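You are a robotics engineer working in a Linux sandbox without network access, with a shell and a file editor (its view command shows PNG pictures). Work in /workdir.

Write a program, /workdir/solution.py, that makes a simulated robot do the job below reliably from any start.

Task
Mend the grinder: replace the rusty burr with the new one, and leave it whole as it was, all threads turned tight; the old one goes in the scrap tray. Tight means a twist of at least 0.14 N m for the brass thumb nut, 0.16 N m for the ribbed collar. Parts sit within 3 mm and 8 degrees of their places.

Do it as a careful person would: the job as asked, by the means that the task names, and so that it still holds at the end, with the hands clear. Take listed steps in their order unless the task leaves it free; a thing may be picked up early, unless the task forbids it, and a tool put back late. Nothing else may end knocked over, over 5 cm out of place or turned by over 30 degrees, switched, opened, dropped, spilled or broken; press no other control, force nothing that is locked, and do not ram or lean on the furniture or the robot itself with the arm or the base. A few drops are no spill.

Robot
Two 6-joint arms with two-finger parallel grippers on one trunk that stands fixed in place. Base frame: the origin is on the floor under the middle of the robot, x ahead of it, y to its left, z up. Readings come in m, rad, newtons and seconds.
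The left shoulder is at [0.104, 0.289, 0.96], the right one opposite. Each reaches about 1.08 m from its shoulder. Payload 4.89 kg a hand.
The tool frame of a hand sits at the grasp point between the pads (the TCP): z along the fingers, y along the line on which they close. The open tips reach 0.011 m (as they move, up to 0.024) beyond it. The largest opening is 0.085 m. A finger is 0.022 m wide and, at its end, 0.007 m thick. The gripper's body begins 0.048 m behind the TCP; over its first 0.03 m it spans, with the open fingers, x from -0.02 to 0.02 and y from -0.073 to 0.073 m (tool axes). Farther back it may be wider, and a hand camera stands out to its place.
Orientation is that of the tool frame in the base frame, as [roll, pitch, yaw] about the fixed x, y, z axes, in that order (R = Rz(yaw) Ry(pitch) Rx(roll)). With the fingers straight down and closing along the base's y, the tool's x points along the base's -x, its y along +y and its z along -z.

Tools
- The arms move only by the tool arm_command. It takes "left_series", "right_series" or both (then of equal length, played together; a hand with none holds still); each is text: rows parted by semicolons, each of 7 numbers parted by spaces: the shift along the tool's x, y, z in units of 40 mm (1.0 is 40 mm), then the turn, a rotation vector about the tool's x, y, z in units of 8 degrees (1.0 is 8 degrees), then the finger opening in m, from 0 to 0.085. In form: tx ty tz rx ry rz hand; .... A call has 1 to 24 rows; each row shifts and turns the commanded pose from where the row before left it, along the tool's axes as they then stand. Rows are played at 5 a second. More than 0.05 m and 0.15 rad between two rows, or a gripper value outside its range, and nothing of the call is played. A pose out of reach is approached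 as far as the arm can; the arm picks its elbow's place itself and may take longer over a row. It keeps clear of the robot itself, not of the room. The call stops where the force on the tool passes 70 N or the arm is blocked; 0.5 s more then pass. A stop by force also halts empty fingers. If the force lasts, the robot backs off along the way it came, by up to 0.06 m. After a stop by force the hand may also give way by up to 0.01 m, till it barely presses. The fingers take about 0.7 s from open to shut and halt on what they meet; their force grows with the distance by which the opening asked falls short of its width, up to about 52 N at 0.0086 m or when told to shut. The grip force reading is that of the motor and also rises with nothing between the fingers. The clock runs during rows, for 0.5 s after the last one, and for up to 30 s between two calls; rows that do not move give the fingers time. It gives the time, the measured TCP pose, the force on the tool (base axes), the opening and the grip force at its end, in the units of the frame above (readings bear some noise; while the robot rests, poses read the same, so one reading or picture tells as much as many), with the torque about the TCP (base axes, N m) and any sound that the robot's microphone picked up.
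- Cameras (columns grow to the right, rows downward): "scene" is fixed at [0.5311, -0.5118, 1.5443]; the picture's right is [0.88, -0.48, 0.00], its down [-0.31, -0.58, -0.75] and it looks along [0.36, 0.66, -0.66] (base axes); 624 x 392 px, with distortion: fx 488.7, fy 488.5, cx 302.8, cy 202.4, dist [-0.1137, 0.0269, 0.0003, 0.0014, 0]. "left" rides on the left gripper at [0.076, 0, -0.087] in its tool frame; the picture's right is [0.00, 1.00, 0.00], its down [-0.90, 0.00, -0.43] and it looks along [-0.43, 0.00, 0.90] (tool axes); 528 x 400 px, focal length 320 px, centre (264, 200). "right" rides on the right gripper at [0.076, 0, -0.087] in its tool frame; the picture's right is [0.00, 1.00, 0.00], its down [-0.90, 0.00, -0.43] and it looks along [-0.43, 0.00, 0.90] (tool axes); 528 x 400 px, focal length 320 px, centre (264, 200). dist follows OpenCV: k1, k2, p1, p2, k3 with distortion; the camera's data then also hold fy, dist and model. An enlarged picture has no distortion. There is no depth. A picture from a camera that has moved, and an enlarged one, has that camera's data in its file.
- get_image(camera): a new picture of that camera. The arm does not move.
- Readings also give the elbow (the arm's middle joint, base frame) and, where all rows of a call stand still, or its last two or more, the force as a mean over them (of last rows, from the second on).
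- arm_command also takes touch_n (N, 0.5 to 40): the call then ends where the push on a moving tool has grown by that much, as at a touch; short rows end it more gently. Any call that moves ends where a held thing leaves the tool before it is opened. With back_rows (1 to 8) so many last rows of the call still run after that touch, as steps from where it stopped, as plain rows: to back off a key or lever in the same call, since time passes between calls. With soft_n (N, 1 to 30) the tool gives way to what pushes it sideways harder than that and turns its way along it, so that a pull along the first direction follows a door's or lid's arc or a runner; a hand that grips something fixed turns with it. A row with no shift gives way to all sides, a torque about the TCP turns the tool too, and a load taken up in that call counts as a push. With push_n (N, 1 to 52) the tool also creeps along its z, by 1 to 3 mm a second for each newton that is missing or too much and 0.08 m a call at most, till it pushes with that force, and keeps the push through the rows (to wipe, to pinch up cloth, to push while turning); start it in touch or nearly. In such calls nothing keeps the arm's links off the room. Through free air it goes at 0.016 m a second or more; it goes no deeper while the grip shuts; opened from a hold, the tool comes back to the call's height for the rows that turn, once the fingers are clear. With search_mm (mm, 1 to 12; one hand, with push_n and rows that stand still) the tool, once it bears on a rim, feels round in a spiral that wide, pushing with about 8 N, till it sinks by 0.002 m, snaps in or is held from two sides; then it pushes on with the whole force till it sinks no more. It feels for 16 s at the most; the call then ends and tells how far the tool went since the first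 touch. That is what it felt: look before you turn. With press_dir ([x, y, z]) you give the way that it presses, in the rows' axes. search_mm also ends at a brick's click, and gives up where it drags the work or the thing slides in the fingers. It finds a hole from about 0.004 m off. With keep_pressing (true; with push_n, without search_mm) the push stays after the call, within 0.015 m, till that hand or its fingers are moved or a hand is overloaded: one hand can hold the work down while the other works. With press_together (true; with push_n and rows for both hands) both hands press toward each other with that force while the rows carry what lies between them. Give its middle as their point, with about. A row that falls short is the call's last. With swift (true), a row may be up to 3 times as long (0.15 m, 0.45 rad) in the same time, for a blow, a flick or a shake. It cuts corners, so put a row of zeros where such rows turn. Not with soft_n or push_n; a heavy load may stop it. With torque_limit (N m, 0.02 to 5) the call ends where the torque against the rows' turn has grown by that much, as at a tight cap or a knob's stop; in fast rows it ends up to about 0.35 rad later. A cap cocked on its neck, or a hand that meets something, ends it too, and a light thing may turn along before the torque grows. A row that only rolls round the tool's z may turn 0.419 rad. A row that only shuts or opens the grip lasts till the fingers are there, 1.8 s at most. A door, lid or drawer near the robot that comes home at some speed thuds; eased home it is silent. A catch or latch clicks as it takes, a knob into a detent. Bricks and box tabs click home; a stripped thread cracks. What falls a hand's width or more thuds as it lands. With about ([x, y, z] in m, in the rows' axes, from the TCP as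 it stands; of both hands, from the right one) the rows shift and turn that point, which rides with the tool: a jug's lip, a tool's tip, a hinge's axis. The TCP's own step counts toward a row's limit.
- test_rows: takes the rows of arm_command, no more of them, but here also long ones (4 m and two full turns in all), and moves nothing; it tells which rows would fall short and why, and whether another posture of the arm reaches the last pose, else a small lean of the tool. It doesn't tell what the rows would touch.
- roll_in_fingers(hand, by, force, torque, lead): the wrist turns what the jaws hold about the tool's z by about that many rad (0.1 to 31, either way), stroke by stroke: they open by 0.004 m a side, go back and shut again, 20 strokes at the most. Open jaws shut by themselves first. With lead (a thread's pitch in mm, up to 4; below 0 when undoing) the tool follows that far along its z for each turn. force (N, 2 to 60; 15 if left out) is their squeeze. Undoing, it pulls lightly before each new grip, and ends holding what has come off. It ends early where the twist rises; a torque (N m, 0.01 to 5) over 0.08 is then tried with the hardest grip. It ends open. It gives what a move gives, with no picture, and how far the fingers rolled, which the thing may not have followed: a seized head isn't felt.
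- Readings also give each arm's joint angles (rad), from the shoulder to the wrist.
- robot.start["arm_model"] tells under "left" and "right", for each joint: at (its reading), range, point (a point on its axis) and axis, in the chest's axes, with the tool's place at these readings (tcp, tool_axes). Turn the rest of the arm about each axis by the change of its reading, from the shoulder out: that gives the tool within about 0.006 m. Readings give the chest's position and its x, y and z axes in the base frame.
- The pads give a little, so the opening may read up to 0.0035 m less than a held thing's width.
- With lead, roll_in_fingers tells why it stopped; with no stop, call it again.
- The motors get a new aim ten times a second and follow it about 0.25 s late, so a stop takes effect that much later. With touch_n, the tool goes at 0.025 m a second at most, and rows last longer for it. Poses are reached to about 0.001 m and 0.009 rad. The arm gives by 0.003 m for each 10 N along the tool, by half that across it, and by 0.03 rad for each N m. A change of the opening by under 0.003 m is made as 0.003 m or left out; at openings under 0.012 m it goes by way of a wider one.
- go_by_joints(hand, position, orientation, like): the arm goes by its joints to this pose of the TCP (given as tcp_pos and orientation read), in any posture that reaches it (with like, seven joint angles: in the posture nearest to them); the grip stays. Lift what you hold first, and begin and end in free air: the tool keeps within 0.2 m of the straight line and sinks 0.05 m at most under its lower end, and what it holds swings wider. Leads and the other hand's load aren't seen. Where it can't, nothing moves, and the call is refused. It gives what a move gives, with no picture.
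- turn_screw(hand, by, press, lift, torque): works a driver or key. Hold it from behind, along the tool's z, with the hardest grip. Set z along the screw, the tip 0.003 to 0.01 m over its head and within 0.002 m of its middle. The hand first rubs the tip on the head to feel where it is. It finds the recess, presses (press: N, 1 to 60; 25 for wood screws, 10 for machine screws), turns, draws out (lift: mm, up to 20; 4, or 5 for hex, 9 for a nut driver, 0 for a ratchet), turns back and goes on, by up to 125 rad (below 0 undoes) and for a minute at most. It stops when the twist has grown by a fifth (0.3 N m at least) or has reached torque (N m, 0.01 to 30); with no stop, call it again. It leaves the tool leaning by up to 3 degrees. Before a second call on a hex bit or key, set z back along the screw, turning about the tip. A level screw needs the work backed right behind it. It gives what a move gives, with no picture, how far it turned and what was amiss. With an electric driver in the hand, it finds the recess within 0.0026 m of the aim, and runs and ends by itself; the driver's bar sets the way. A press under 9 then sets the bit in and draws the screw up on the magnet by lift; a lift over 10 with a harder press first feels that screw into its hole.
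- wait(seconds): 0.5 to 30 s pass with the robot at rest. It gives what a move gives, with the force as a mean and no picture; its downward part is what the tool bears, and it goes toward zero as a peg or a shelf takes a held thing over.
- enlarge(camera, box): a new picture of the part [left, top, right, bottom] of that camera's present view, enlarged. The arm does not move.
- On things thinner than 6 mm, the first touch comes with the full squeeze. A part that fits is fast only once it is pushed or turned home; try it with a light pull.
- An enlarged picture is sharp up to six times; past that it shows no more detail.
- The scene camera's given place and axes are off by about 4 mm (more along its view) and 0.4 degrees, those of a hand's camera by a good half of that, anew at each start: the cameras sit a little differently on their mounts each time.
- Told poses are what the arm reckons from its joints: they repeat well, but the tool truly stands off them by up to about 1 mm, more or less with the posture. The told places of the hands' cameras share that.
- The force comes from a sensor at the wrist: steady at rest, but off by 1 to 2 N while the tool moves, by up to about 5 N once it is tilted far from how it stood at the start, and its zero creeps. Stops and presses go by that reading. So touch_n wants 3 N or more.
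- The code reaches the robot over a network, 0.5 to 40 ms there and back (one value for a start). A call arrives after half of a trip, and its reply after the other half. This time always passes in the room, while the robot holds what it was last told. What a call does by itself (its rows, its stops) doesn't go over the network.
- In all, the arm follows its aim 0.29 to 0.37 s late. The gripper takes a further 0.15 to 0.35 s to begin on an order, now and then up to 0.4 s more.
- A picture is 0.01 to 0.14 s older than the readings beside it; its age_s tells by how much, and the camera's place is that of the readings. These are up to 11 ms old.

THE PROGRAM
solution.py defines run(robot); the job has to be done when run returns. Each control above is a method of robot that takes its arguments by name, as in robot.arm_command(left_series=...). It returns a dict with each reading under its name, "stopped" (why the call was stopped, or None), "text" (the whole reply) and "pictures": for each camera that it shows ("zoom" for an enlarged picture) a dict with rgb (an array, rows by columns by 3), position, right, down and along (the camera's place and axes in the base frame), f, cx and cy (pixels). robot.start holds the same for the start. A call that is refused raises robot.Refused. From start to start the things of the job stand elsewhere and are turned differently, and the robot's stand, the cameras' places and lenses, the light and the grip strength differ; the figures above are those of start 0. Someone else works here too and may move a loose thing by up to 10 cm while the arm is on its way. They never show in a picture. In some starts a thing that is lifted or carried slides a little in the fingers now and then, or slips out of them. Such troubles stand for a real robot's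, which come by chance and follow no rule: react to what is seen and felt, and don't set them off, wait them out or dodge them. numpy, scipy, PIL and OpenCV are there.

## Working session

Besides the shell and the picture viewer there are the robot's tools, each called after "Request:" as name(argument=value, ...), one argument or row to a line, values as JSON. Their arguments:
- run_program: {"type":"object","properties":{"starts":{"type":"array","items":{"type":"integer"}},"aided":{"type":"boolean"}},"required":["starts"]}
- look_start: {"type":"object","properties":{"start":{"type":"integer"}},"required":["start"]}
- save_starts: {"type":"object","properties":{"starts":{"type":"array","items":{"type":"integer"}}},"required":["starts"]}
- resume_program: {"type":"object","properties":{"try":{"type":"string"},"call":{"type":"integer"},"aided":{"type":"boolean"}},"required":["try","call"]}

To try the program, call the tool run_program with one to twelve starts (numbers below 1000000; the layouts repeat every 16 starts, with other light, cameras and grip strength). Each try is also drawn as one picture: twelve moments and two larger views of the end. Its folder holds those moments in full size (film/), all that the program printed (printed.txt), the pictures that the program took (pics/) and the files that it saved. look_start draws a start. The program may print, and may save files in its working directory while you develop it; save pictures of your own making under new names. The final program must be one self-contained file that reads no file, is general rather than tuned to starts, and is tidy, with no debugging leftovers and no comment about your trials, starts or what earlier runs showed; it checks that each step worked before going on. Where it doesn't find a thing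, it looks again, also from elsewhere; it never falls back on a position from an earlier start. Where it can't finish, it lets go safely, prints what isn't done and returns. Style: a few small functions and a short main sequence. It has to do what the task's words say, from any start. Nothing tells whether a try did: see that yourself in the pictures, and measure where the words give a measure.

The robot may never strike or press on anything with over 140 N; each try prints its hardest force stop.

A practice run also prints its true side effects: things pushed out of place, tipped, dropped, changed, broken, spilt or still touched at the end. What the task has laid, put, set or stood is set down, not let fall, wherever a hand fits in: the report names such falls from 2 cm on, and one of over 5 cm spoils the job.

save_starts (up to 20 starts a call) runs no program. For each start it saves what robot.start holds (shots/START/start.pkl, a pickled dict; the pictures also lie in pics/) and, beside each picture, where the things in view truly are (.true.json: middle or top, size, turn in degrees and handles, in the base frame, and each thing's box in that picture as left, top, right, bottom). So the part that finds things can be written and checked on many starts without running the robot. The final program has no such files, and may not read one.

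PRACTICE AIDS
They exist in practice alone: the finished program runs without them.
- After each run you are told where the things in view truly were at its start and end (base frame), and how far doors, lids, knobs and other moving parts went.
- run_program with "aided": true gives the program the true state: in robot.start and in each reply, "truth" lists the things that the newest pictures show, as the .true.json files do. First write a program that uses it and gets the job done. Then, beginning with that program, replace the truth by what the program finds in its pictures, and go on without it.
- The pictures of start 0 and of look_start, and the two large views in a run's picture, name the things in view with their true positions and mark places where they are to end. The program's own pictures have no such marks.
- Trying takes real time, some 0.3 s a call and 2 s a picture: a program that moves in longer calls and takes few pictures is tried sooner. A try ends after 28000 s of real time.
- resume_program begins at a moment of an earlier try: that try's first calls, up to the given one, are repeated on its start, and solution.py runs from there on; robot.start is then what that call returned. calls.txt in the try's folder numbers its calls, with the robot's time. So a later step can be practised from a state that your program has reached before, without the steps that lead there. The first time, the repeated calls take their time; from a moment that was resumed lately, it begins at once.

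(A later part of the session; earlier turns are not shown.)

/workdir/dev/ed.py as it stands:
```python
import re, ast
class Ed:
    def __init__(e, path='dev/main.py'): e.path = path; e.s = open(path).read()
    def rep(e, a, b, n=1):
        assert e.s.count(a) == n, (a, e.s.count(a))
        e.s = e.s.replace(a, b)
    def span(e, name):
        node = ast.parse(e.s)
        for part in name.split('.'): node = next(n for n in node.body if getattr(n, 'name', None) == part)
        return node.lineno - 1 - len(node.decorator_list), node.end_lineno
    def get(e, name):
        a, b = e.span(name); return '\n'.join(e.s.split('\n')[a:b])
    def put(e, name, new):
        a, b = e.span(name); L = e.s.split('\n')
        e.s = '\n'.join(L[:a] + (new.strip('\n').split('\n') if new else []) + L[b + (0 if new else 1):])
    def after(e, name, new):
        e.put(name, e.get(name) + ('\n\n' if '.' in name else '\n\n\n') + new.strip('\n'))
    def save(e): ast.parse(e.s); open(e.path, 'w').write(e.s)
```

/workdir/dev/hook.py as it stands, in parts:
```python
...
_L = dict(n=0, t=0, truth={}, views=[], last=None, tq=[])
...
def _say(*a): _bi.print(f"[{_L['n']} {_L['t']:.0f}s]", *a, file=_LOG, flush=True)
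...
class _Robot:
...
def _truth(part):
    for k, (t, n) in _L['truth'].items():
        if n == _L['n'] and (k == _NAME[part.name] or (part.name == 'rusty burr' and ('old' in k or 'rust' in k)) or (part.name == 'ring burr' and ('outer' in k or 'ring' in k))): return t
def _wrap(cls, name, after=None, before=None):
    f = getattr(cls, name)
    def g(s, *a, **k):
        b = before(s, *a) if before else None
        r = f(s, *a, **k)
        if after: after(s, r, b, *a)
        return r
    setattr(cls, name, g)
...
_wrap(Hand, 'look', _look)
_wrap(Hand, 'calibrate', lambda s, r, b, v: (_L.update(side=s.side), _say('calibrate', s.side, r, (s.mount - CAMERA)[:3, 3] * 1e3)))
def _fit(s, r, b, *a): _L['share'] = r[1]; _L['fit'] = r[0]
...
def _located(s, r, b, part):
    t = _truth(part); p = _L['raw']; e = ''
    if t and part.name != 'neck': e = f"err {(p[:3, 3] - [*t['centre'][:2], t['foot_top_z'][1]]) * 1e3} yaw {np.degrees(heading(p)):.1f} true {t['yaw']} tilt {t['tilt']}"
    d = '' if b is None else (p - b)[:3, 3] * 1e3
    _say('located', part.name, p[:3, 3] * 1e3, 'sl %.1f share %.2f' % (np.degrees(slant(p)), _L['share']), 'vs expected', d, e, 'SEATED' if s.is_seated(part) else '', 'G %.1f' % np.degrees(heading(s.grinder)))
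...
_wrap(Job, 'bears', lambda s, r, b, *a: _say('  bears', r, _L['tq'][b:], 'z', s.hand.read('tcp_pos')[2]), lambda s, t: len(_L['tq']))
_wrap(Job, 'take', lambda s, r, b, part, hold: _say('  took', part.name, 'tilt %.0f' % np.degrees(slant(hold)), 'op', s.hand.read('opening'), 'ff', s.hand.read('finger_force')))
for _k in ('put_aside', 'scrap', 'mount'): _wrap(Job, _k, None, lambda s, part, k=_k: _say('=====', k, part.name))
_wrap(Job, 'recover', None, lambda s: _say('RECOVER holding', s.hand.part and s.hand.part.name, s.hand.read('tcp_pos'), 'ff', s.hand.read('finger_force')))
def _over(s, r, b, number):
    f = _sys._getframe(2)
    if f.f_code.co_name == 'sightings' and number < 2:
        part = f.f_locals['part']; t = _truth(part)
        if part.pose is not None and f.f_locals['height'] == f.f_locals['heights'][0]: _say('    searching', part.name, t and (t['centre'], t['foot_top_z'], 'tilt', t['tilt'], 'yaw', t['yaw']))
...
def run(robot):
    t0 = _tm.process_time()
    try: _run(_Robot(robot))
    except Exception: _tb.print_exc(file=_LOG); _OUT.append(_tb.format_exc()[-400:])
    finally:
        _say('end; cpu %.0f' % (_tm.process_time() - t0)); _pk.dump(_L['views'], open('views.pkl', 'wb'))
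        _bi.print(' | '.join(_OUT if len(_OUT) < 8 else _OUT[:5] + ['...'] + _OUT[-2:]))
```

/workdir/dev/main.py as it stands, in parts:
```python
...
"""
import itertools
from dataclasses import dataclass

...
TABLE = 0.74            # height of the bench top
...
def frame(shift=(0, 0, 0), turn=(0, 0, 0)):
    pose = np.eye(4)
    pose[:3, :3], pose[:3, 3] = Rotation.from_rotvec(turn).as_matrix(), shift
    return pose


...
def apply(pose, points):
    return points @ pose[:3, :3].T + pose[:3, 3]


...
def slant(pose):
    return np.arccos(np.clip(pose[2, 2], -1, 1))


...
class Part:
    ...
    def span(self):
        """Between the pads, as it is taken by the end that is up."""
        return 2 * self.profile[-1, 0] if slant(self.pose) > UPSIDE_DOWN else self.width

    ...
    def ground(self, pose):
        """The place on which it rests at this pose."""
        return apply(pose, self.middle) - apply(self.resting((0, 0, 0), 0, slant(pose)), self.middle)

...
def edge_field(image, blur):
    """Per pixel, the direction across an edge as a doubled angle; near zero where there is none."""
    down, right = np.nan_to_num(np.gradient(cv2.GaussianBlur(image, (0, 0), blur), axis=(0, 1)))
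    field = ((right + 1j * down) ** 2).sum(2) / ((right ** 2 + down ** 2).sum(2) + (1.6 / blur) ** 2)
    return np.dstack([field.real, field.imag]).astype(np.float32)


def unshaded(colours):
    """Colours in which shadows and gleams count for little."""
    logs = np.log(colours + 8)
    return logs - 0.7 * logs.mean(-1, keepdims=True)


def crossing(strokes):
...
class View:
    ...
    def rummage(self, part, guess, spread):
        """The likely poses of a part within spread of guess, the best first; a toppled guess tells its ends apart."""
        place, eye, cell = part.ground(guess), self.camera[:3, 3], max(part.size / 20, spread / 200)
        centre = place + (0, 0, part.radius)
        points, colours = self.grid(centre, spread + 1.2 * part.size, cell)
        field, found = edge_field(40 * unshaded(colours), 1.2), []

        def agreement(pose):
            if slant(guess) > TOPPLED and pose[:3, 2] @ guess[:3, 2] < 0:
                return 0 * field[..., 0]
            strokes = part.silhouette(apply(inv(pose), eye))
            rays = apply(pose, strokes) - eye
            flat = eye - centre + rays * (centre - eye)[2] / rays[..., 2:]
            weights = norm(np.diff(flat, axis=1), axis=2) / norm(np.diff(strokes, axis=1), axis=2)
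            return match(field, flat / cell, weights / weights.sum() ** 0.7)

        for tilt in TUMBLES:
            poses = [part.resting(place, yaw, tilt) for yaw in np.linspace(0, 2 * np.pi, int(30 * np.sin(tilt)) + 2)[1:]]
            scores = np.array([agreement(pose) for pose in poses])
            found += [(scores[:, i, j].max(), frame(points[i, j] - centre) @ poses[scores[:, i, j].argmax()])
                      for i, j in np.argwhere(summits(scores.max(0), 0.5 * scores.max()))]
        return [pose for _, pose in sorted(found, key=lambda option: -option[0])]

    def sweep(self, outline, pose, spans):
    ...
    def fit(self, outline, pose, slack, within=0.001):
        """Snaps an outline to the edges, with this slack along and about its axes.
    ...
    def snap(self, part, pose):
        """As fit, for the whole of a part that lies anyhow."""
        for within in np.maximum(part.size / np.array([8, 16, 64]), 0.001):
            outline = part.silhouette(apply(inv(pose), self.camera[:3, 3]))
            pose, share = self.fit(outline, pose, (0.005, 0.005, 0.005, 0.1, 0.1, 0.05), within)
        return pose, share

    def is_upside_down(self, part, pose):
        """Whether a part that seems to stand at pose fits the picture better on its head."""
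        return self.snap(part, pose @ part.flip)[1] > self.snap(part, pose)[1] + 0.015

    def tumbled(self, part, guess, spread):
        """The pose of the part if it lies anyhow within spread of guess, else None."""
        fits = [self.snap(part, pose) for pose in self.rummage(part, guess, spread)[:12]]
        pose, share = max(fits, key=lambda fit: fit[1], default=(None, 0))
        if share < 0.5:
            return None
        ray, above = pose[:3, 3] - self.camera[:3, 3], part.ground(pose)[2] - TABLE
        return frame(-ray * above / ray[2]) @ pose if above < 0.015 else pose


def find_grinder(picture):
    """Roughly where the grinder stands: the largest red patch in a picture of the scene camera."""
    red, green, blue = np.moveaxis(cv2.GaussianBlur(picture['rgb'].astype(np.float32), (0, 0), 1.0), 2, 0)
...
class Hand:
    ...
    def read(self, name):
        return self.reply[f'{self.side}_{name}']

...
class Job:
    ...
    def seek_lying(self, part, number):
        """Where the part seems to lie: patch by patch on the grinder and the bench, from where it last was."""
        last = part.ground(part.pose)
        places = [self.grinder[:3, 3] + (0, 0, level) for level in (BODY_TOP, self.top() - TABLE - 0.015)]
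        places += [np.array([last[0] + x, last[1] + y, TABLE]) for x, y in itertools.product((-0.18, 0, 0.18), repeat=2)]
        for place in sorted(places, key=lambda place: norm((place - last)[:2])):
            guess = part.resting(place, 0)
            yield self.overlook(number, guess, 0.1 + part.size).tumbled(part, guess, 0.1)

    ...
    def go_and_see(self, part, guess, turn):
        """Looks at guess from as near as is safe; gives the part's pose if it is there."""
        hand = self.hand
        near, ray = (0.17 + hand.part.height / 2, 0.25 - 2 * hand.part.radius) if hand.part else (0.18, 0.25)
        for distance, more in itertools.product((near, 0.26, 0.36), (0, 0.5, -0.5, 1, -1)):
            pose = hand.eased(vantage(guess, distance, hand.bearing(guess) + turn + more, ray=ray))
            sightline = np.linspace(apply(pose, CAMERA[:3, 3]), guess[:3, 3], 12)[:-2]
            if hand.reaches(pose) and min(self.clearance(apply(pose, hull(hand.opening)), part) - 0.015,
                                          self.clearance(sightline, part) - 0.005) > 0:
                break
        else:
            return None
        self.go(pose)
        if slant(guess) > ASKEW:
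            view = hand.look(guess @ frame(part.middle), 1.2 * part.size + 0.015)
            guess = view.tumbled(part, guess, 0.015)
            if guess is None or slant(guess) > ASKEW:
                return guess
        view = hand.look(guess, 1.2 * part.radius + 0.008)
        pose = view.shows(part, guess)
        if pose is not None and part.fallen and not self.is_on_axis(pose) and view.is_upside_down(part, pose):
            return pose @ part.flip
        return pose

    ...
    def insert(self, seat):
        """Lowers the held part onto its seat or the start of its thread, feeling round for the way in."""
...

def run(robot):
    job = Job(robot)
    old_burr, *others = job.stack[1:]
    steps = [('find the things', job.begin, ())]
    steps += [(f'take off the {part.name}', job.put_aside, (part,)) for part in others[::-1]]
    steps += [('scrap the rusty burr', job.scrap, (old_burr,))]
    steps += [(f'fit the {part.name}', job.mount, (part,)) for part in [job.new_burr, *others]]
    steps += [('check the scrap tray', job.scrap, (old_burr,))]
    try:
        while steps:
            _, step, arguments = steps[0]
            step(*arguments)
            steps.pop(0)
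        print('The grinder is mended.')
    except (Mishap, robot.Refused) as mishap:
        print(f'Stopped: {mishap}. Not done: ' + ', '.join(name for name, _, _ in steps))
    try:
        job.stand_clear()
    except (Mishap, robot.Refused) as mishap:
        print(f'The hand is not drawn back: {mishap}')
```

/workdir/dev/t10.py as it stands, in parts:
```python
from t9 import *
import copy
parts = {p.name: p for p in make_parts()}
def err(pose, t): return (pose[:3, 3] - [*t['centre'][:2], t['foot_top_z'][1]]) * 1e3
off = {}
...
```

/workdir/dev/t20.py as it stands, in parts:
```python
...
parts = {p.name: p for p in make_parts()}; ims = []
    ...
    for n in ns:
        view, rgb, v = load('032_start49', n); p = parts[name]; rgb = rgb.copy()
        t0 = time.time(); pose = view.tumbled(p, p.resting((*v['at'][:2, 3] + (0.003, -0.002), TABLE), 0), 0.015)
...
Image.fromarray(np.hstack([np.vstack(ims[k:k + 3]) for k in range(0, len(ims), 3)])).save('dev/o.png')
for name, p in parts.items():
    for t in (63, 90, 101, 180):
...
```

```bash
cd /workdir; cat > /tmp/e.py <<'E'
import sys; sys.path.insert(0, 'dev')
from ed import Ed
e = Ed()
e.rep("import itertools\n", "import copy\nimport itertools\n")
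e.put('unshaded', '')
e.after('View.__init__', '''
    def unshaded(self):
        """The view in colours in which shadows and gleams count for little."""
        view, logs = copy.copy(self), np.log(self.rgb + 8)
        view.rgb = 30 * (logs - 0.7 * logs.mean(2, keepdims=True))
        return view
''')
e.rep("edge_field(40 * unshaded(colours), 1.2)", "edge_field(colours, 1.2)")
e.put('View.is_upside_down', '''
    def is_reversed(self, part, pose, doubt):
        """Whether a part that seems to be at pose fits the picture better end for end."""
        return self.snap(part, pose @ part.flip)[1] > self.snap(part, pose)[1] + doubt
''')
e.rep("view.is_upside_down(part, pose)", "view.is_reversed(part, pose, 0.015)")
e.rep("""        ray, above = pose[:3, 3] - self.camera""", """        if self.is_reversed(part, pose, 0.1):
            pose = pose @ part.flip
        ray, above = pose[:3, 3] - self.camera""")
e.rep("0.1 + part.size).tumbled(", "0.1 + part.size).unshaded().tumbled(")
e.rep("guess = view.tumbled(part, guess, 0.015)", "guess = view.unshaded().tumbled(part, guess, 0.015)")
e.save()
s = open('dev/t20.py').read()
s = s.replace("rgb = rgb.copy()", "rgb = rgb.copy(); view = view.unshaded()").split("for name, p in parts.items():")[0]
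open('dev/t20.py', 'w').write(s)
E
python3 /tmp/e.py; python3 dev/t20.py; grep -n -A3 "^def edge_field" dev/main.py | head; sed -n '/^def edge_field/,/^def crossing/p' dev/main.py
```

```text
thumb nut 84 share 0.66/0.68 tilt 91 axis 71 [ 1.  -0.5 -0.4] 0.9s
thumb nut 102 share 0.75/0.71 tilt 94 axis 70 [ 0.4 -0.3 -0.1] 1.0s
thumb nut 104 share 0.90/0.77 tilt 90 axis -109 [ 1.7  0.  -0.4] 1.0s
new burr 85 None
new burr 108 None
new burr 110 share 0.49/0.31 tilt 105 axis -125 [0.6 0.7 0.3] 0.8s
collar 87 None
collar 120 share 0.83/0.65 tilt 179 axis 95 [1.  1.3 0.8] 0.8s
collar 122 share 0.77/0.62 tilt 179 axis 133 [0.9 1.3 0.8] 0.7s
hopper 88 share 0.71/0.11 tilt 64 axis 104 [1.5 0.2 0.3] 0.7s
hopper 126 share 0.67/0.06 tilt 64 axis 104 [1.5 0.5 0.3] 0.7s
hopper 128 share 0.76/0.17 tilt 64 axis 104 [1.3 0.8 0.3] 0.8s
ring burr 86 share 0.59/0.54 tilt 0 axis 170 [1.1 0.4 0.6] 0.8s
ring burr 114 share 0.67/0.64 tilt 1 axis 174 [0.9 0.7 0.7] 0.8s
ring burr 116 share 0.66/0.61 tilt 0 axis -117 [1.3 1.  0.6] 0.8s
193:def edge_field(image, blur):
194-    """Per pixel, the direction across an edge as a doubled angle; near zero where there is none."""
195-    down, right = np.nan_to_num(np.gradient(cv2.GaussianBlur(image, (0, 0), blur), axis=(0, 1)))
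196-    field = ((right + 1j * down) ** 2).sum(2) / ((right ** 2 + down ** 2).sum(2) + (1.6 / blur) ** 2)
def edge_field(image, blur):
    """Per pixel, the direction across an edge as a doubled angle; near zero where there is none."""
    down, right = np.nan_to_num(np.gradient(cv2.GaussianBlur(image, (0, 0), blur), axis=(0, 1)))
    field = ((right + 1j * down) ** 2).sum(2) / ((right ** 2 + down ** 2).sum(2) + (1.6 / blur) ** 2)
    return np.dstack([field.real, field.imag]).astype(np.float32)



def crossing(strokes):
```

```bash
cd /workdir; cat > /tmp/e.py <<'E'
import sys; sys.path.insert(0, 'dev')
from ed import Ed
e = Ed()
e.rep("import copy\n", "")
e.put('View.unshaded', '')
e.rep(".unshaded().tumbled(", ".tumbled(", 2)
e.rep("edge_field(colours, 1.2)", "edge_field(unshaded(colours), 1.2)")
e.rep("\n\n\n\ndef crossing", "\n\n\ndef crossing")
e.after('edge_field', '''
def unshaded(colours):
    """Colours in which shadows and gleams count for little."""
    logs = np.log(colours + 8)
    return 40 * (logs - 0.7 * logs.mean(-1, keepdims=True))
''')
e.rep("        return [pose for _, pose in sorted(found, key=lambda option: -option[0])]\n", "        return sorted(found, key=lambda option: -option[0])\n")
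e.rep("The likely poses of a part within spread of guess, the best first; a toppled guess tells its ends apart.", "Scores and poses of a part within spread of guess, the best first; a toppled guess tells its ends apart.")
e.put('View.tumbled', '''
    def tumbled(self, part, guess, spread):
        """The pose of the part if it lies anyhow within spread of guess, else None."""
        fits = [(score, *self.snap(part, pose)) for score, pose in self.rummage(part, guess, spread)[:12]]
        _, pose, share = max(fits, key=lambda fit: fit[0] * fit[2], default=(0, None, 0))
        if share < 0.45:
            return None
        if self.is_reversed(part, pose, 0.1):
            pose = pose @ part.flip
        ray, above = pose[:3, 3] - self.camera[:3, 3], part.ground(pose)[2] - TABLE
        return frame(-ray * above / ray[2]) @ pose if above < 0.015 else pose
''')
e.save()
s = open('dev/t20.py').read()
s = s.replace("; view = view.unshaded()", "")
open('dev/t20.py', 'w').write(s)
E
python3 /tmp/e.py; python3 dev/t20.py
```

```text
thumb nut 84 share 0.78/0.87 tilt 90 axis 71 [ 1.2 -0.5 -0.5] 0.7s
thumb nut 102 share 0.66/0.75 tilt 97 axis 68 [ 0.3 -0.9  0.3] 0.7s
thumb nut 104 share 0.84/0.68 tilt 90 axis -108 [ 1.4  0.1 -0.5] 0.7s
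new burr 85 share 0.70/0.31 tilt 101 axis -125 [ 1.3 -1.  -0.6] 0.7s
new burr 108 share 0.51/0.53 tilt 98 axis -128 [ 0.  -0.  -0.3] 0.7s
new burr 110 share 0.63/0.45 tilt 104 axis -124 [0.7 0.6 0.1] 0.7s
collar 87 share 0.61/0.48 tilt 180 axis 127 [0.9 0.7 0.6] 0.7s
collar 120 share 0.82/0.59 tilt 180 axis 116 [1.1 1.2 0.6] 0.7s
collar 122 share 0.77/0.52 tilt 180 axis -29 [1.3 1.2 0.7] 0.7s
hopper 88 share 0.76/0.28 tilt 63 axis 104 [1.6 0.6 0.1] 0.6s
hopper 126 share 0.80/0.21 tilt 64 axis 104 [1.6 0.5 0.2] 0.5s
hopper 128 share 0.84/0.26 tilt 64 axis 104 [1.4 0.8 0.3] 0.6s
ring burr 86 share 0.79/0.76 tilt 0 axis 157 [1.1 0.4 0.7] 0.8s
ring burr 114 share 0.82/0.79 tilt 1 axis 140 [0.9 0.6 0.8] 0.8s
ring burr 116 share 0.80/0.76 tilt 1 axis 176 [1.4 1.  0.7] 0.7s
```

```bash
cd /workdir; python3 - <<'E'
s = open('dev/hook.py').read()
a = s.index("def _over(s, r, b, number):"); b = s.index("def run(robot):")
s = s[:a] + '''def _over(s, r, b, number, *a):
    f = _sys._getframe(2)
    if f.f_code.co_name == 'seek_standing':
        part = f.f_locals['part']; t = _truth(part)
        if part.pose is not None and f.f_locals['height'] == f.f_locals['heights'][0]: _say('    searching', number, part.name, t and (t['centre'], t['foot_top_z'], 'tilt', t['tilt'], 'yaw', t['yaw']))
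_wrap(Job, 'overlook', _over)
def _tumbled(s, r, b, part, guess, spread):
    _L['views'][-1]['tumbled'] = (part.name, guess.copy(), spread, r)
    if r is not None:
        _L['raw'] = r.copy(); _L['share'] = s.snap(part, r)[1]
        _say('    tumbled', spread, part.name, apply(r, part.middle) * 1e3, 'tilt %.0f axis %.0f share %.2f' % (np.degrees(slant(r)), np.degrees(np.arctan2(r[1, 2], r[0, 2])), _L['share']))
    elif spread < 0.05: _say('    not tumbled', part.name, guess[:3, 3] * 1e3)
_wrap(View, 'tumbled', _tumbled)
''' + s[b:]
s = s.replace("e = f\"err {(p[:3, 3] - [*t['centre'][:2], t['foot_top_z'][1]]) * 1e3}", "e = f\"err {((p[:3, 3] - [*t['centre'][:2], t['foot_top_z'][1]]) if t['tilt'] < 5 else apply(p, part.middle) - t['centre']) * 1e3}")
s = s.replace("t = _truth(part); p = _L['raw']; e = ''", "t = _truth(part); p = part.pose if slant(part.pose) > 0.07 else _L['raw']; e = ''")
s = s.replace("'tilt %.0f' % np.degrees(slant(hold))", "'tilt %.0f' % np.degrees(np.pi - slant(s.hand.aim))")
s = s.replace("lambda s, r, b, v: (_L.update(side=s.side)", "lambda s, r, b, v: (_L.update(side=s.side, hand=s)")
open('dev/hook.py', 'w').write(s)
E
cat > dev/inject.py <<'E'

# ======== development: drop the carried part now and then ========
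import random as _rnd
_CHANCE, _ONLY = 0.5, None
def _arm(s, part):
    if 'rng' not in _L: _L['rng'] = _rnd.Random(repr(s.robot.start['left_tcp_pos']) + repr(s.robot.start['pictures']['left']['rgb'][::50, ::50].sum()))
    g = _L['rng']; _L['drop'] = g.randint(2, 26) if g.random() < _CHANCE and (not _ONLY or part.name in _ONLY) else None
for _k in ('put_aside', 'scrap', 'mount'): _wrap(Job, _k, None, _arm)
_getattr = _Robot.__getattr__
def _inject(s, k):
    f = _getattr(s, k)
    if k != 'arm_command': return f
    def g(**kw):
        hand = _L.get('hand')
        if not (hand and hand.part and _L.get('drop')) or 'push_n' in kw or kw.get('touch_n') == 4: return f(**kw)
        key = hand.side + '_series'; rows = kw[key].split('; ')
        if len(rows) <= _L['drop']:
            _L['drop'] -= len(rows) - 1; return f(**kw)
        n, _L['drop'] = _L['drop'], None; w = '%.4f' % (hand.part.span() + 0.012)
        rows = rows[:n] + [r.rsplit(' ', 1)[0] + ' ' + w for r in (rows[n:] + ['0 0 0 0 0 0 0'] * 3)[:3]]
        f(**{key: '; '.join(rows[:24])}); r = dict(f(**{key: '0 0 0 0 0 0 0'}))
        _say('INJECTED DROP', hand.part.name, r[hand.side + '_tcp_pos']); _OUT.append('DROP')
        r['stopped'] = 'the held thing left the tool'
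        return r
    return g
_Robot.__getattr__ = _inject
E
sed -i "s/_bi.print(' | '.join(_OUT if len(_OUT) < 8 else _OUT\[:5\] + \['...'\] + _OUT\[-2:\]))/_O = [o for o in _OUT if o != 'DROP' and 'slipped' not in o and 'thud' not in o]; _bi.print(_OUT.count('DROP'), 'drops', sum('slipped' in o for o in _OUT), 'slips', ' | '.join(_O if len(_O) < 6 else _O[:3] + ['...'] + _O[-2:]))/" dev/hook.py; tail -8 dev/hook.py
cat dev/main.py dev/hook.py dev/inject.py > solution.py; python3 -c "import solution"
```

```text
_wrap(View, 'tumbled', _tumbled)
def run(robot):
    t0 = _tm.process_time()
    try: _run(_Robot(robot))
    except Exception: _tb.print_exc(file=_LOG); _OUT.append(_tb.format_exc()[-400:])
    finally:
        _say('end; cpu %.0f' % (_tm.process_time() - t0)); _pk.dump(_L['views'], open('views.pkl', 'wb'))
        _O = [o for o in _OUT if o != 'DROP' and 'slipped' not in o and 'thud' not in o]; _bi.print(_OUT.count('DROP'), 'drops', sum('slipped' in o for o in _OUT), 'slips', ' | '.join(_O if len(_O) < 6 else _O[:3] + ['...'] + _O[-2:]))
```

Request:
run_program(
  starts=[0,2,5,7],
  aided=true,
)

```text
start 0: the program ran to its end; ended at 807 s after 334 calls; force stops 0; side effects: cg worn was dropped, not set down; picture: runs/033_start0/film.png
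truly, at the start (base frame, m): coffee grinder middle [0.891, 0.194, 0.808], turned -70.0 degrees; new burr middle [0.739, -0.005, 0.755], turned -120.0 degrees; bean hopper middle [0.896, 0.196, 0.899], turned -70.0 degrees; hopper lid middle [0.896, 0.196, 0.941], turned -70.0 degrees; ribbed collar middle [0.896, 0.196, 0.857], turned -70.0 degrees; scrap top [0.878, -0.025, 0.744], turned -46.0 degrees
truly, at the end (base frame, m): coffee grinder middle [0.899, 0.189, 0.808], turned 47.0 degrees; new burr middle [0.896, 0.193, 0.85], turned -133.0 degrees; ring burr middle [0.756, -0.103, 0.752], turned 4.0 degrees; bean hopper middle [0.756, 0.107, 0.775], turned -35.0 degrees; hopper lid middle [0.736, 0.246, 0.754], turned -70.0 degrees; brass thumb nut middle [0.847, 0.276, 0.747], turned 98.0 degrees; ribbed collar middle [0.768, 0.468, 0.758], turned -96.0 degrees; rusty burr middle [0.854, -0.011, 0.759], turned 33.0 degrees; scrap top [0.878, -0.025, 0.744], turned -46.0 degrees
truly, parts that move: spares box lid flap turns from 90 (shut) to 0 (open) degrees: 0 at the start, 0 to 0 on the way, 0 at the end; spares box left lid wing turns from 90 (shut) to 0 (open) degrees: 0 at the start, 0 to 0 on the way, 0 at the end; spares box lid turns from 90 (shut) to 0 (open) degrees: 0 at the start, 0 to 0 on the way, 0 at the end; spares box right lid wing turns from 90 (shut) to 0 (open) degrees: 0 at the start, 0 to 0 on the way, 0 at the end
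4 drops 4 slips [98] no hold on the collar is within reach | [115] the collar does not come off its thread | [122] the collar does not come off its thread | ... | [329] no hold on the thumb nut is within reach | [333] Stopped: giving up on the thumb nut. Not done: fit the thumb nut, fit

start 2: the program ran to its end; ended at 654 s after 281 calls; force stops 0; side effects: none; picture: runs/033_start2/film.png
truly, at the start (base frame, m): coffee grinder middle [0.798, 0.004, 0.808], turned -94.0 degrees; new burr middle [0.957, -0.079, 0.755], turned 21.0 degrees; bean hopper middle [0.803, 0.004, 0.899], turned -94.0 degrees; hopper lid middle [0.803, 0.004, 0.941], turned -94.0 degrees; ribbed collar middle [0.803, 0.004, 0.857], turned -94.0 degrees; scrap top [0.94, -0.2, 0.744], turned -90.0 degrees; yellow carton middle [0.765, -0.345, 0.749], turned -86.0 degrees; green tape roll middle [0.847, -0.345, 0.749], turned -90.0 degrees; spares box left lid wing middle [0.78, -0.557, 0.741], turned to 0.0 degrees (shut 90.0, open 0.0)
truly, at the end (base frame, m): coffee grinder middle [0.798, 0.004, 0.808], turned -94.0 degrees; new burr middle [0.859, 0.006, 0.847], turned 104.0 degrees; ring burr middle [0.842, -0.236, 0.752], turned -130.0 degrees; bean hopper middle [0.752, 0.134, 0.775], turned -95.0 degrees; hopper lid middle [0.744, -0.168, 0.754], turned -25.0 degrees; brass thumb nut middle [0.713, -0.086, 0.747], turned -59.0 degrees; ribbed collar middle [0.753, -0.257, 0.758], turned -94.0 degrees; rusty burr middle [0.939, -0.201, 0.759], turned -89.0 degrees; scrap top [0.94, -0.2, 0.744], turned -90.0 degrees
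truly, parts that move: spares box left lid wing turns from 90 (shut) to 0 (open) degrees: 0 at the start, 0 to 0 on the way, 0 at the end; spares box lid flap turns from 90 (shut) to 0 (open) degrees: 0 at the start, 0 to 0 on the way, 0 at the end; spares box lid turns from 90 (shut) to 0 (open) degrees: 0 at the start, 0 to 0 on the way, 0 at the end; spares box right lid wing turns from 90 (shut) to 0 (open) degrees: 0 at the start, 0 to 0 on the way, 0 at the end
2 drops 2 slips [240] no hold on the new burr is within reach | [246] no hold on the new burr is within reach | [252] no hold on the new burr is within reach | ... | [276] no hold on the new burr is within reach | [280] Stopped: giving up on the new burr. Not done: fit the new burr, fit th

start 5: the program ran to its end; ended at 505 s after 458 calls; force stops 0; side effects: cg hopper on the floor; picture: runs/033_start5/film.png
truly, at the start (base frame, m): coffee grinder middle [0.813, 0.127, 0.808], turned -120.0 degrees; new burr middle [0.894, -0.015, 0.755], turned 9.0 degrees; bean hopper middle [0.817, 0.124, 0.899], turned -120.0 degrees; hopper lid middle [0.817, 0.124, 0.941], turned -120.0 degrees; ribbed collar middle [0.817, 0.124, 0.857], turned -120.0 degrees; scrap top [0.808, -0.121, 0.744], turned 104.0 degrees
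truly, at the end (base frame, m): coffee grinder middle [0.813, 0.127, 0.808], turned -120.0 degrees; new burr middle [0.894, -0.015, 0.755], turned 9.0 degrees; ring burr middle [0.817, 0.124, 0.847], turned -120.0 degrees; bean hopper middle [0.599, 0.263, 0.035], turned -166.0 degrees; hopper lid middle [0.695, 0.236, 0.754], turned -151.0 degrees; brass thumb nut middle [0.817, 0.124, 0.872], turned -120.0 degrees; ribbed collar middle [0.817, 0.124, 0.857], turned -120.0 degrees; scrap top [0.808, -0.121, 0.744], turned 104.0 degrees
truly, parts that move: spares box lid flap turns from 90 (shut) to 0 (open) degrees: 0 at the start, 0 to 0 on the way, 0 at the end; spares box right lid wing turns from 90 (shut) to 0 (open) degrees: 0 at the start, 0 to 0 on the way, 0 at the end; spares box lid turns from 90 (shut) to 0 (open) degrees: 0 at the start, 0 to 0 on the way, 0 at the end; spares box left lid wing turns from 90 (shut) to 0 (open) degrees: 0 at the start, 0 to 0 on the way, 0 at the end
1 drops 1 slips [36] something is in the way of the lid | [126] no hold on the hopper is within reach | [171] no hold on the hopper is within reach | ... | [412] no hold on the hopper is within reach | [456] Stopped: giving up on the hopper. Not done: take off the hopper, take

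start 7: the program ran to its end; ended at 725 s after 319 calls; force stops 0; side effects: none; picture: runs/033_start7/film.png
truly, at the start (base frame, m): coffee grinder middle [0.823, 0.256, 0.808], turned -112.0 degrees; new burr middle [0.63, -0.073, 0.755], turned 139.0 degrees; bean hopper middle [0.828, 0.254, 0.899], turned -112.0 degrees; hopper lid middle [0.828, 0.254, 0.941], turned -112.0 degrees; ribbed collar middle [0.828, 0.254, 0.857], turned -112.0 degrees; scrap top [0.722, -0.004, 0.744], turned -92.0 degrees; yellow carton middle [0.665, -0.145, 0.749], turned -86.0 degrees; scrap tray middle [0.722, -0.004, 0.751], turned -92.0 degrees
truly, at the end (base frame, m): coffee grinder middle [0.823, 0.256, 0.808], turned -112.0 degrees; new burr middle [0.651, -0.046, 0.752], turned 17.0 degrees; ring burr middle [0.907, 0.074, 0.752], turned -78.0 degrees; bean hopper middle [0.677, 0.315, 0.775], turned -149.0 degrees; hopper lid middle [0.678, 0.175, 0.754], turned -76.0 degrees; brass thumb nut middle [0.863, 0.453, 0.747], turned -59.0 degrees; ribbed collar middle [0.788, 0.124, 0.758], turned -43.0 degrees; rusty burr middle [0.72, -0.005, 0.759], turned -137.0 degrees; scrap top [0.722, -0.004, 0.744], turned -92.0 degrees
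truly, parts that move: spares box lid flap turns from 90 (shut) to 0 (open) degrees: 0 at the start, 0 to 0 on the way, 0 at the end; spares box left lid wing turns from 90 (shut) to 0 (open) degrees: 0 at the start, 0 to 0 on the way, 0 at the end; spares box lid turns from 90 (shut) to 0 (open) degrees: 0 at the start, 0 to 0 on the way, 0 at the end; spares box right lid wing turns from 90 (shut) to 0 (open) degrees: 0 at the start, 0 to 0 on the way, 0 at the end; spares box left back ear turns from 90 (shut) to 0 (open) degrees: 0 at the start, 0 to 0 on the way, 0 at the end
3 drops 3 slips [167] the fingers did not close on the new burr | [234] there is no room for the new burr | [242] there is no room for the new burr | ... | [313] the fingers did not close on the new burr | [317] Stopped: giving up on the new burr. Not done: fit the new burr, fit th
```

```bash
cd /workdir; sed -n '/put_aside collar/,$p' runs/033_start0/log.txt | cut -c1-200 | head -120
```

```text
[60 79s] ===== put_aside collar
[65 85s] located collar [895.38 196.7  877.08] sl 0.2 share 0.96 vs expected [-0.44 -0.1   0.68] err [-0.62  0.7   1.08] yaw -70.0 true -70.0 tilt 0 SEATED G -70.0
[68 159s]   roll -31 rolled -12.235 z 0.8773 F [-0.3, 0.8, -0.3] 
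[69 210s]   roll -31 rolled -9.25 z 0.8841 F [-0.2, 0.4, -0.5] it has come off its thread and is still held
[71 213s]   took collar tilt 0 op 0.056 ff 51.3
[73 216s] INJECTED DROP collar [0.8961, 0.1966, 0.9658]
[73 216s] !! the collar slipped out of the fingers
[73 216s] RECOVER holding None [0.8961, 0.1966, 0.9658] ff 38.4
[77 224s]     no collar [896.1  196.62 969.8 ] share 0.08
[79 226s]     no collar [896.1  196.62 969.8 ] share 0.17
[81 228s]     searching 0 collar ([0.896, 0.196, 0.862], [0.844, 0.881], 'tilt', 0, 'yaw', 80.0)
[90 234s]     tumbled 0.1 collar [962.78 257.58 785.35] tilt 93 axis 105 share 0.68
[93 239s]     not tumbled collar [958.03 275.43 784.33]
[95 240s]     tumbled 0.015 collar [948.84 213.94 772.82] tilt 107 axis -160 share 0.48
[95 240s] located collar [932.26 207.74 767.47] sl 106.8 share 0.48 vs expected [  36.16   11.12 -202.33] err [  36.26   11.74 -113.53] yaw -160.0 true 80.0 tilt 0  G -70.0
[98 245s] !! no hold on the collar is within reach
[98 245s] RECOVER holding None [0.6257, 0.1475, 1.1273] ff 0.1
[102 249s]     searching 0 collar ([0.896, 0.196, 0.862], [0.844, 0.881], 'tilt', 0, 'yaw', 80.0)
[108 251s]     sighted collar [894.07 196.52 881.84] share 0.90
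[109 251s]     sighted collar [894.14 196.51 881.81] share 0.91
[110 251s]     sighted collar [894.01 196.5  881.93] share 0.91
[112 255s] located collar [895.31 196.76 881.68] sl 0.1 share 0.79 vs expected [-36.95 -10.98 114.2 ] err [-0.69  0.76  0.68] yaw -160.0 true 80.0 tilt 0  G -69.8
[115 274s]   roll -31 rolled -0.209 z 0.878 F [-0.1, 0.6, -0.2] it turns too hard, or the strokes slip, at about 1.33 N m
[115 274s] !! the collar does not come off its thread
[115 274s] RECOVER holding None [0.8951, 0.1964, 0.878] ff 0.0
[119 278s] located collar [894.5  196.68 882.01] sl 0.2 share 0.75 vs expected [-0.81 -0.08  0.34] err [-0.5   0.68  2.01] yaw -160.0 true 95.0 tilt 0  G -69.8
[122 297s]   roll -31 rolled -0.419 z 0.8781 F [-0.3, 0.7, -0.4] it turns too hard, or the strokes slip, at about 1.20 N m
[122 297s] !! the collar does not come off its thread
[122 297s] RECOVER holding None [0.8945, 0.1966, 0.8781] ff 0.1
[126 301s] located collar [894.23 196.67 881.67] sl 0.1 share 0.78 vs expected [-0.28 -0.01 -0.34] err [-0.77  0.67  1.67] yaw -160.0 true 101.0 tilt 0  G -69.8
[129 342s]   roll -31 rolled -5.777 z 0.885 F [0.2, 0.6, -0.8] it has come off its thread and is still held
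[131 345s]   took collar tilt 0 op 0.056 ff 50.8
[136 354s]   hold collar in tool [-0. -0. -4.] changed [0.   0.   1.64] turn 0.0 share 0.60 op 0.056 ff 51.2
[138 357s]   lower gap 1.4 F [0.2, 0.7, 1.0]
[142 361s] located collar [767.09 468.09 778.51] sl 0.1 share 0.79 vs expected [1.69 0.89 0.15] err [-0.91  0.09  1.51] yaw -125.7 true -96.0 tilt 0  G -69.8
[142 361s] ===== put_aside ring burr
[147 368s] located ring burr [895.41 193.37 860.74] sl 0.5 share 0.76 vs expected [ 0.02 -3.32  0.74] err [0.41 0.37 0.74] yaw -136.4 true 43.0 tilt 0 SEATED G 47.2
[151 378s]   took ring burr tilt 0 op 0.0408 ff 51.5
[156 385s]   hold ring burr in tool [ 0.38  0.   14.26] changed [0.   0.   0.71] turn 0.0 share 0.90 op 0.0404 ff 50.2
[158 388s]   lower gap 0.1 F [-0.1, 0.5, 0.4]
[162 392s] located ring burr [ 755.75 -102.73  765.36] sl 0.2 share 0.98 vs expected [-0.91  0.99  0.24] err [-0.25  0.27  0.36] yaw -176.1 true 4.0 tilt 0  G 47.2
[162 392s] ===== put_aside thumb nut
[167 398s] located thumb nut [895.07 193.51 879.49] sl 0.5 share 0.93 vs expected [-0.34  0.14  0.49] err [0.07 0.51 0.49] yaw 47.0 true 47.0 tilt 0 SEATED G 47.0
[170 468s]   roll -31 rolled -12.235 z 0.8946 F [0.0, 0.8, -0.6] 
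[171 536s]   roll -31 rolled -12.566 z 0.8973 F [-0.2, 0.3, -0.5] 
[172 604s]   roll -31 rolled -12.566 z 0.9004 F [0.0, 1.0, -0.1] 
[173 624s]   roll -31 rolled -3.142 z 0.906 F [-0.3, 0.8, -1.3] it has come off its thread and is still held
[175 626s]   took thumb nut tilt 1 op 0.0204 ff 51.6
[178 632s] INJECTED DROP thumb nut [0.8563, 0.2538, 0.9401]
[178 632s] !! the thumb nut slipped out of the fingers
[178 632s] RECOVER holding None [0.8563, 0.2538, 0.9401] ff 38.3
[182 637s]     no thumb nut [856.37 253.81 928.17] share 0.11
[184 639s]     no thumb nut [856.37 253.81 928.17] share 0.13
[186 642s]     searching 0 thumb nut ([0.863, 0.244, 0.842], [0.835, 0.849], 'tilt', 0, 'yaw', 113.0)
[197 645s]     sighted thumb nut [861.78 244.13 850.28] share 0.99
[201 648s] located thumb nut [863.63 244.62 849.58] sl 0.5 share 0.84 vs expected [  7.26  -9.19 -78.59] err [0.63 0.62 0.58] yaw 100.0 true 113.0 tilt 0  G 47.0
[204 655s]   took thumb nut tilt 0 op 0.0204 ff 52.0
[209 662s]   hold thumb nut in tool [ 0.03  0.   12.02] changed [0.   0.   0.47] turn 0.0 share 0.87 op 0.0204 ff 51.8
[211 664s]   lower gap 0.1 F [0.3, 1.0, 0.5]
[215 669s] located thumb nut [815.09 314.29 754.2 ] sl 0.3 share 0.94 vs expected [-0.26  0.16  0.09] err [0.09 0.29 0.2 ] yaw 65.5 true 80.0 tilt 0  G 47.0
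[215 669s] ===== scrap rusty burr
[220 675s] located rusty burr [895.02 193.25 865.83] sl 0.7 share 0.76 vs expected [-0.05 -0.26  0.83] err [0.02 0.25 0.83] yaw 137.2 true 47.0 tilt 0 SEATED G 47.0
[224 683s]   took rusty burr tilt 5 op 0.0168 ff 51.4
[228 688s]   SOUND ['heard: thud']
[229 690s] INJECTED DROP rusty burr [0.8614, -0.0154, 0.8606]
[229 690s] !! the rusty burr slipped out of the fingers
[229 690s] RECOVER holding None [0.8614, -0.0154, 0.8606] ff 41.0
[233 694s]     no rusty burr [863.93 -16.27 849.79] share 0.16
[235 695s]     no rusty burr [863.93 -16.27 849.79] share 0.13
[237 698s]     searching 0 rusty burr ([0.854, -0.011, 0.759], [0.744, 0.774], 'tilt', 0, 'yaw', 33.0)
[238 698s]     no rusty burr [738.22  -4.35 770.  ] share 1.00
[240 698s]     sighted rusty burr [856.2  -11.69 771.17] share 0.87
[243 703s] located rusty burr [854.39 -10.99 774.23] sl 0.3 share 0.52 vs expected [ -9.54   5.28 -75.56] err [0.39 0.01 0.23] yaw 122.9 true 33.0 tilt 0  G 47.0
[243 703s] ===== mount new burr
[247 707s] located new burr [739.04  -4.71 770.44] sl 0.2 share 1.00 vs expected [ 0.34 -0.24 -0.35] err [0.04 0.29 0.44] yaw 149.8 true -120.0 tilt 0  G 47.0
[250 713s] !! the fingers did not close on the new burr
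[250 713s] RECOVER holding None [0.739, -0.0051, 0.7821] ff 42.3
[254 718s]     no new burr [739.04  -4.71 770.44] share 0.08
[256 720s]     no new burr [739.04  -4.71 770.44] share 0.08
[259 723s]     searching 0 new burr ([0.659, 0.052, 0.755], [0.74, 0.77], 'tilt', 0, 'yaw', -135.0)
[260 723s]     sighted new burr [657.61  52.4  773.93] share 0.94
[262 723s]     no new burr [856.62 -12.35 770.  ] share 0.89
[265 728s] located new burr [658.82  52.09 770.64] sl 0.1 share 1.00 vs expected [-80.22  56.8    0.2 ] err [-0.18  0.09  0.64] yaw 135.0 true -135.0 tilt 0  G 47.0
[268 734s]   took new burr tilt 0 op 0.0168 ff 52.2
[272 740s] located neck [895.31 193.2  849.4 ] sl 0.1 share 0.92 vs expected [ 0.29 -0.05  0.6 ]  SEATED G 47.0
[276 743s]   hold new burr in tool [-0.14 -0.   11.46] changed [0.   0.   0.89] turn 0.0 share 0.75 op 0.0168 ff 51.9
[278 747s]   lower gap -1.1 F [-0.1, 1.6, 0.8]
[279 749s]   press 3 off [ 0.43 -0.29 -1.08] F [0.1, 1.3, 2.7] 
[283 753s] located new burr [895.27 193.1  865.77] sl 0.2 share 0.85 vs expected [-0.47  0.19  1.02] err [-0.73  0.1   0.77] yaw 137.2 true -133.0 tilt 0 SEATED G 47.2
[283 753s] ===== mount thumb nut
[286 756s] located thumb nut [815.08 314.33 754.28] sl 0.3 share 0.92 vs expected [-0.01  0.04  0.07] err [0.08 0.33 0.28] yaw 65.5 true 80.0 tilt 0  G 47.2
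[289 763s]   took thumb nut tilt 0 op 0.0204 ff 52.0
[291 766s]   SOUND ['heard: thud']
[292 768s] INJECTED DROP thumb nut [0.8585, 0.2582, 0.9478]
[292 768s] !! the thumb nut slipped out of the fingers
[292 768s] RECOVER holding None [0.8585, 0.2582, 0.9478] ff 38.5
[296 772s]     no thumb nut [859.21 258.   937.1 ] share 0.03
[298 774s]     no thumb nut [859.21 258.   937.1 ] share 0.19
[300 776s]     searching 0 thumb nut ([0.847, 0.276, 0.747], [0.74, 0.754], 'tilt', 0, 'yaw', 98.0)
[301 776s]     sighted thumb nut [846.41 276.16 754.43] share 1.00
[305 780s] located thumb nut [846.92 276.41 754.9 ] sl 0.4 share 0.84 vs expected [ -12.29   18.41 -182.2 ] err [-0.08  0.41  0.9 ] yaw 89.9 true 98.0 tilt 0  G 47.2
[305 780s] !! no hold on the thumb nut is within reach
[305 780s] RECOVER holding None [0.8267, 0.2803, 0.9266] ff 0.0
[309 783s] located thumb nut [846.75 276.51 754.72] sl 0.4 share 0.90 vs expected [-0.16  0.11 -0.18] err [-0.25  0.51  0.72] yaw 89.9 true 98.0 tilt 0  G 47.2
[309 783s] !! no hold on the thumb nut is within reach
[309 783s] RECOVER holding None [0.8267, 0.28, 0.9269] ff 0.1
[313 787s] located thumb nut [846.72 276.33 754.87] sl 0.5 share 0.92 vs expected [-0.04 -0.18  0.14] err [-0.28  0.33  0.87] yaw 89.9 true 98.0 tilt 0  G 47.2
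[313 787s] !! no hold on the thumb nut is within reach
[313 787s] RECOVER holding None [0.8269, 0.2797, 0.9267] ff 0.0
[317 791s] located thumb nut [846.7  276.41 754.6 ] sl 0.5 share 0.90 vs expected [-0.01  0.08 -0.27] err [-0.3   0.41  0.6 ] yaw 89.9 true 98.0 tilt 0  G 47.2
[317 791s] !! no hold on the thumb nut is within reach
[317 791s] RECOVER holding None [0.8272, 0.2796, 0.9267] ff 0.1
[321 794s] located thumb nut [846.73 276.51 754.59] sl 0.4 share 0.89 vs expected [ 0.02  0.1  -0.01] err [-0.27  0.51  0.59] yaw 89.9 true 98.0 tilt 0  G 47.2
[321 794s] !! no hold on the thumb nut is within reach
[321 794s] RECOVER holding None [0.8268, 0.2798, 0.9265] ff 0.1
[325 797s] located thumb nut [846.57 276.54 754.65] sl 0.5 share 0.88 vs expected [-0.16  0.03  0.06] err [-0.43  0.54  0.65] yaw 89.9 true 98.0 tilt 0  G 47.2
[325 797s] !! no hold on the thumb nut is within reach
[325 797s] RECOVER holding None [0.8274, 0.2807, 0.9267] ff 0.0
[329 800s] located thumb nut [846.96 276.23 754.82] sl 0.6 share 0.93 vs expected [ 0.39 -0.31  0.17] err [-0.04  0.23  0.82] yaw 89.9 true 98.0 tilt 0  G 47.2
[329 800s] !! no hold on the thumb nut is within reach
```

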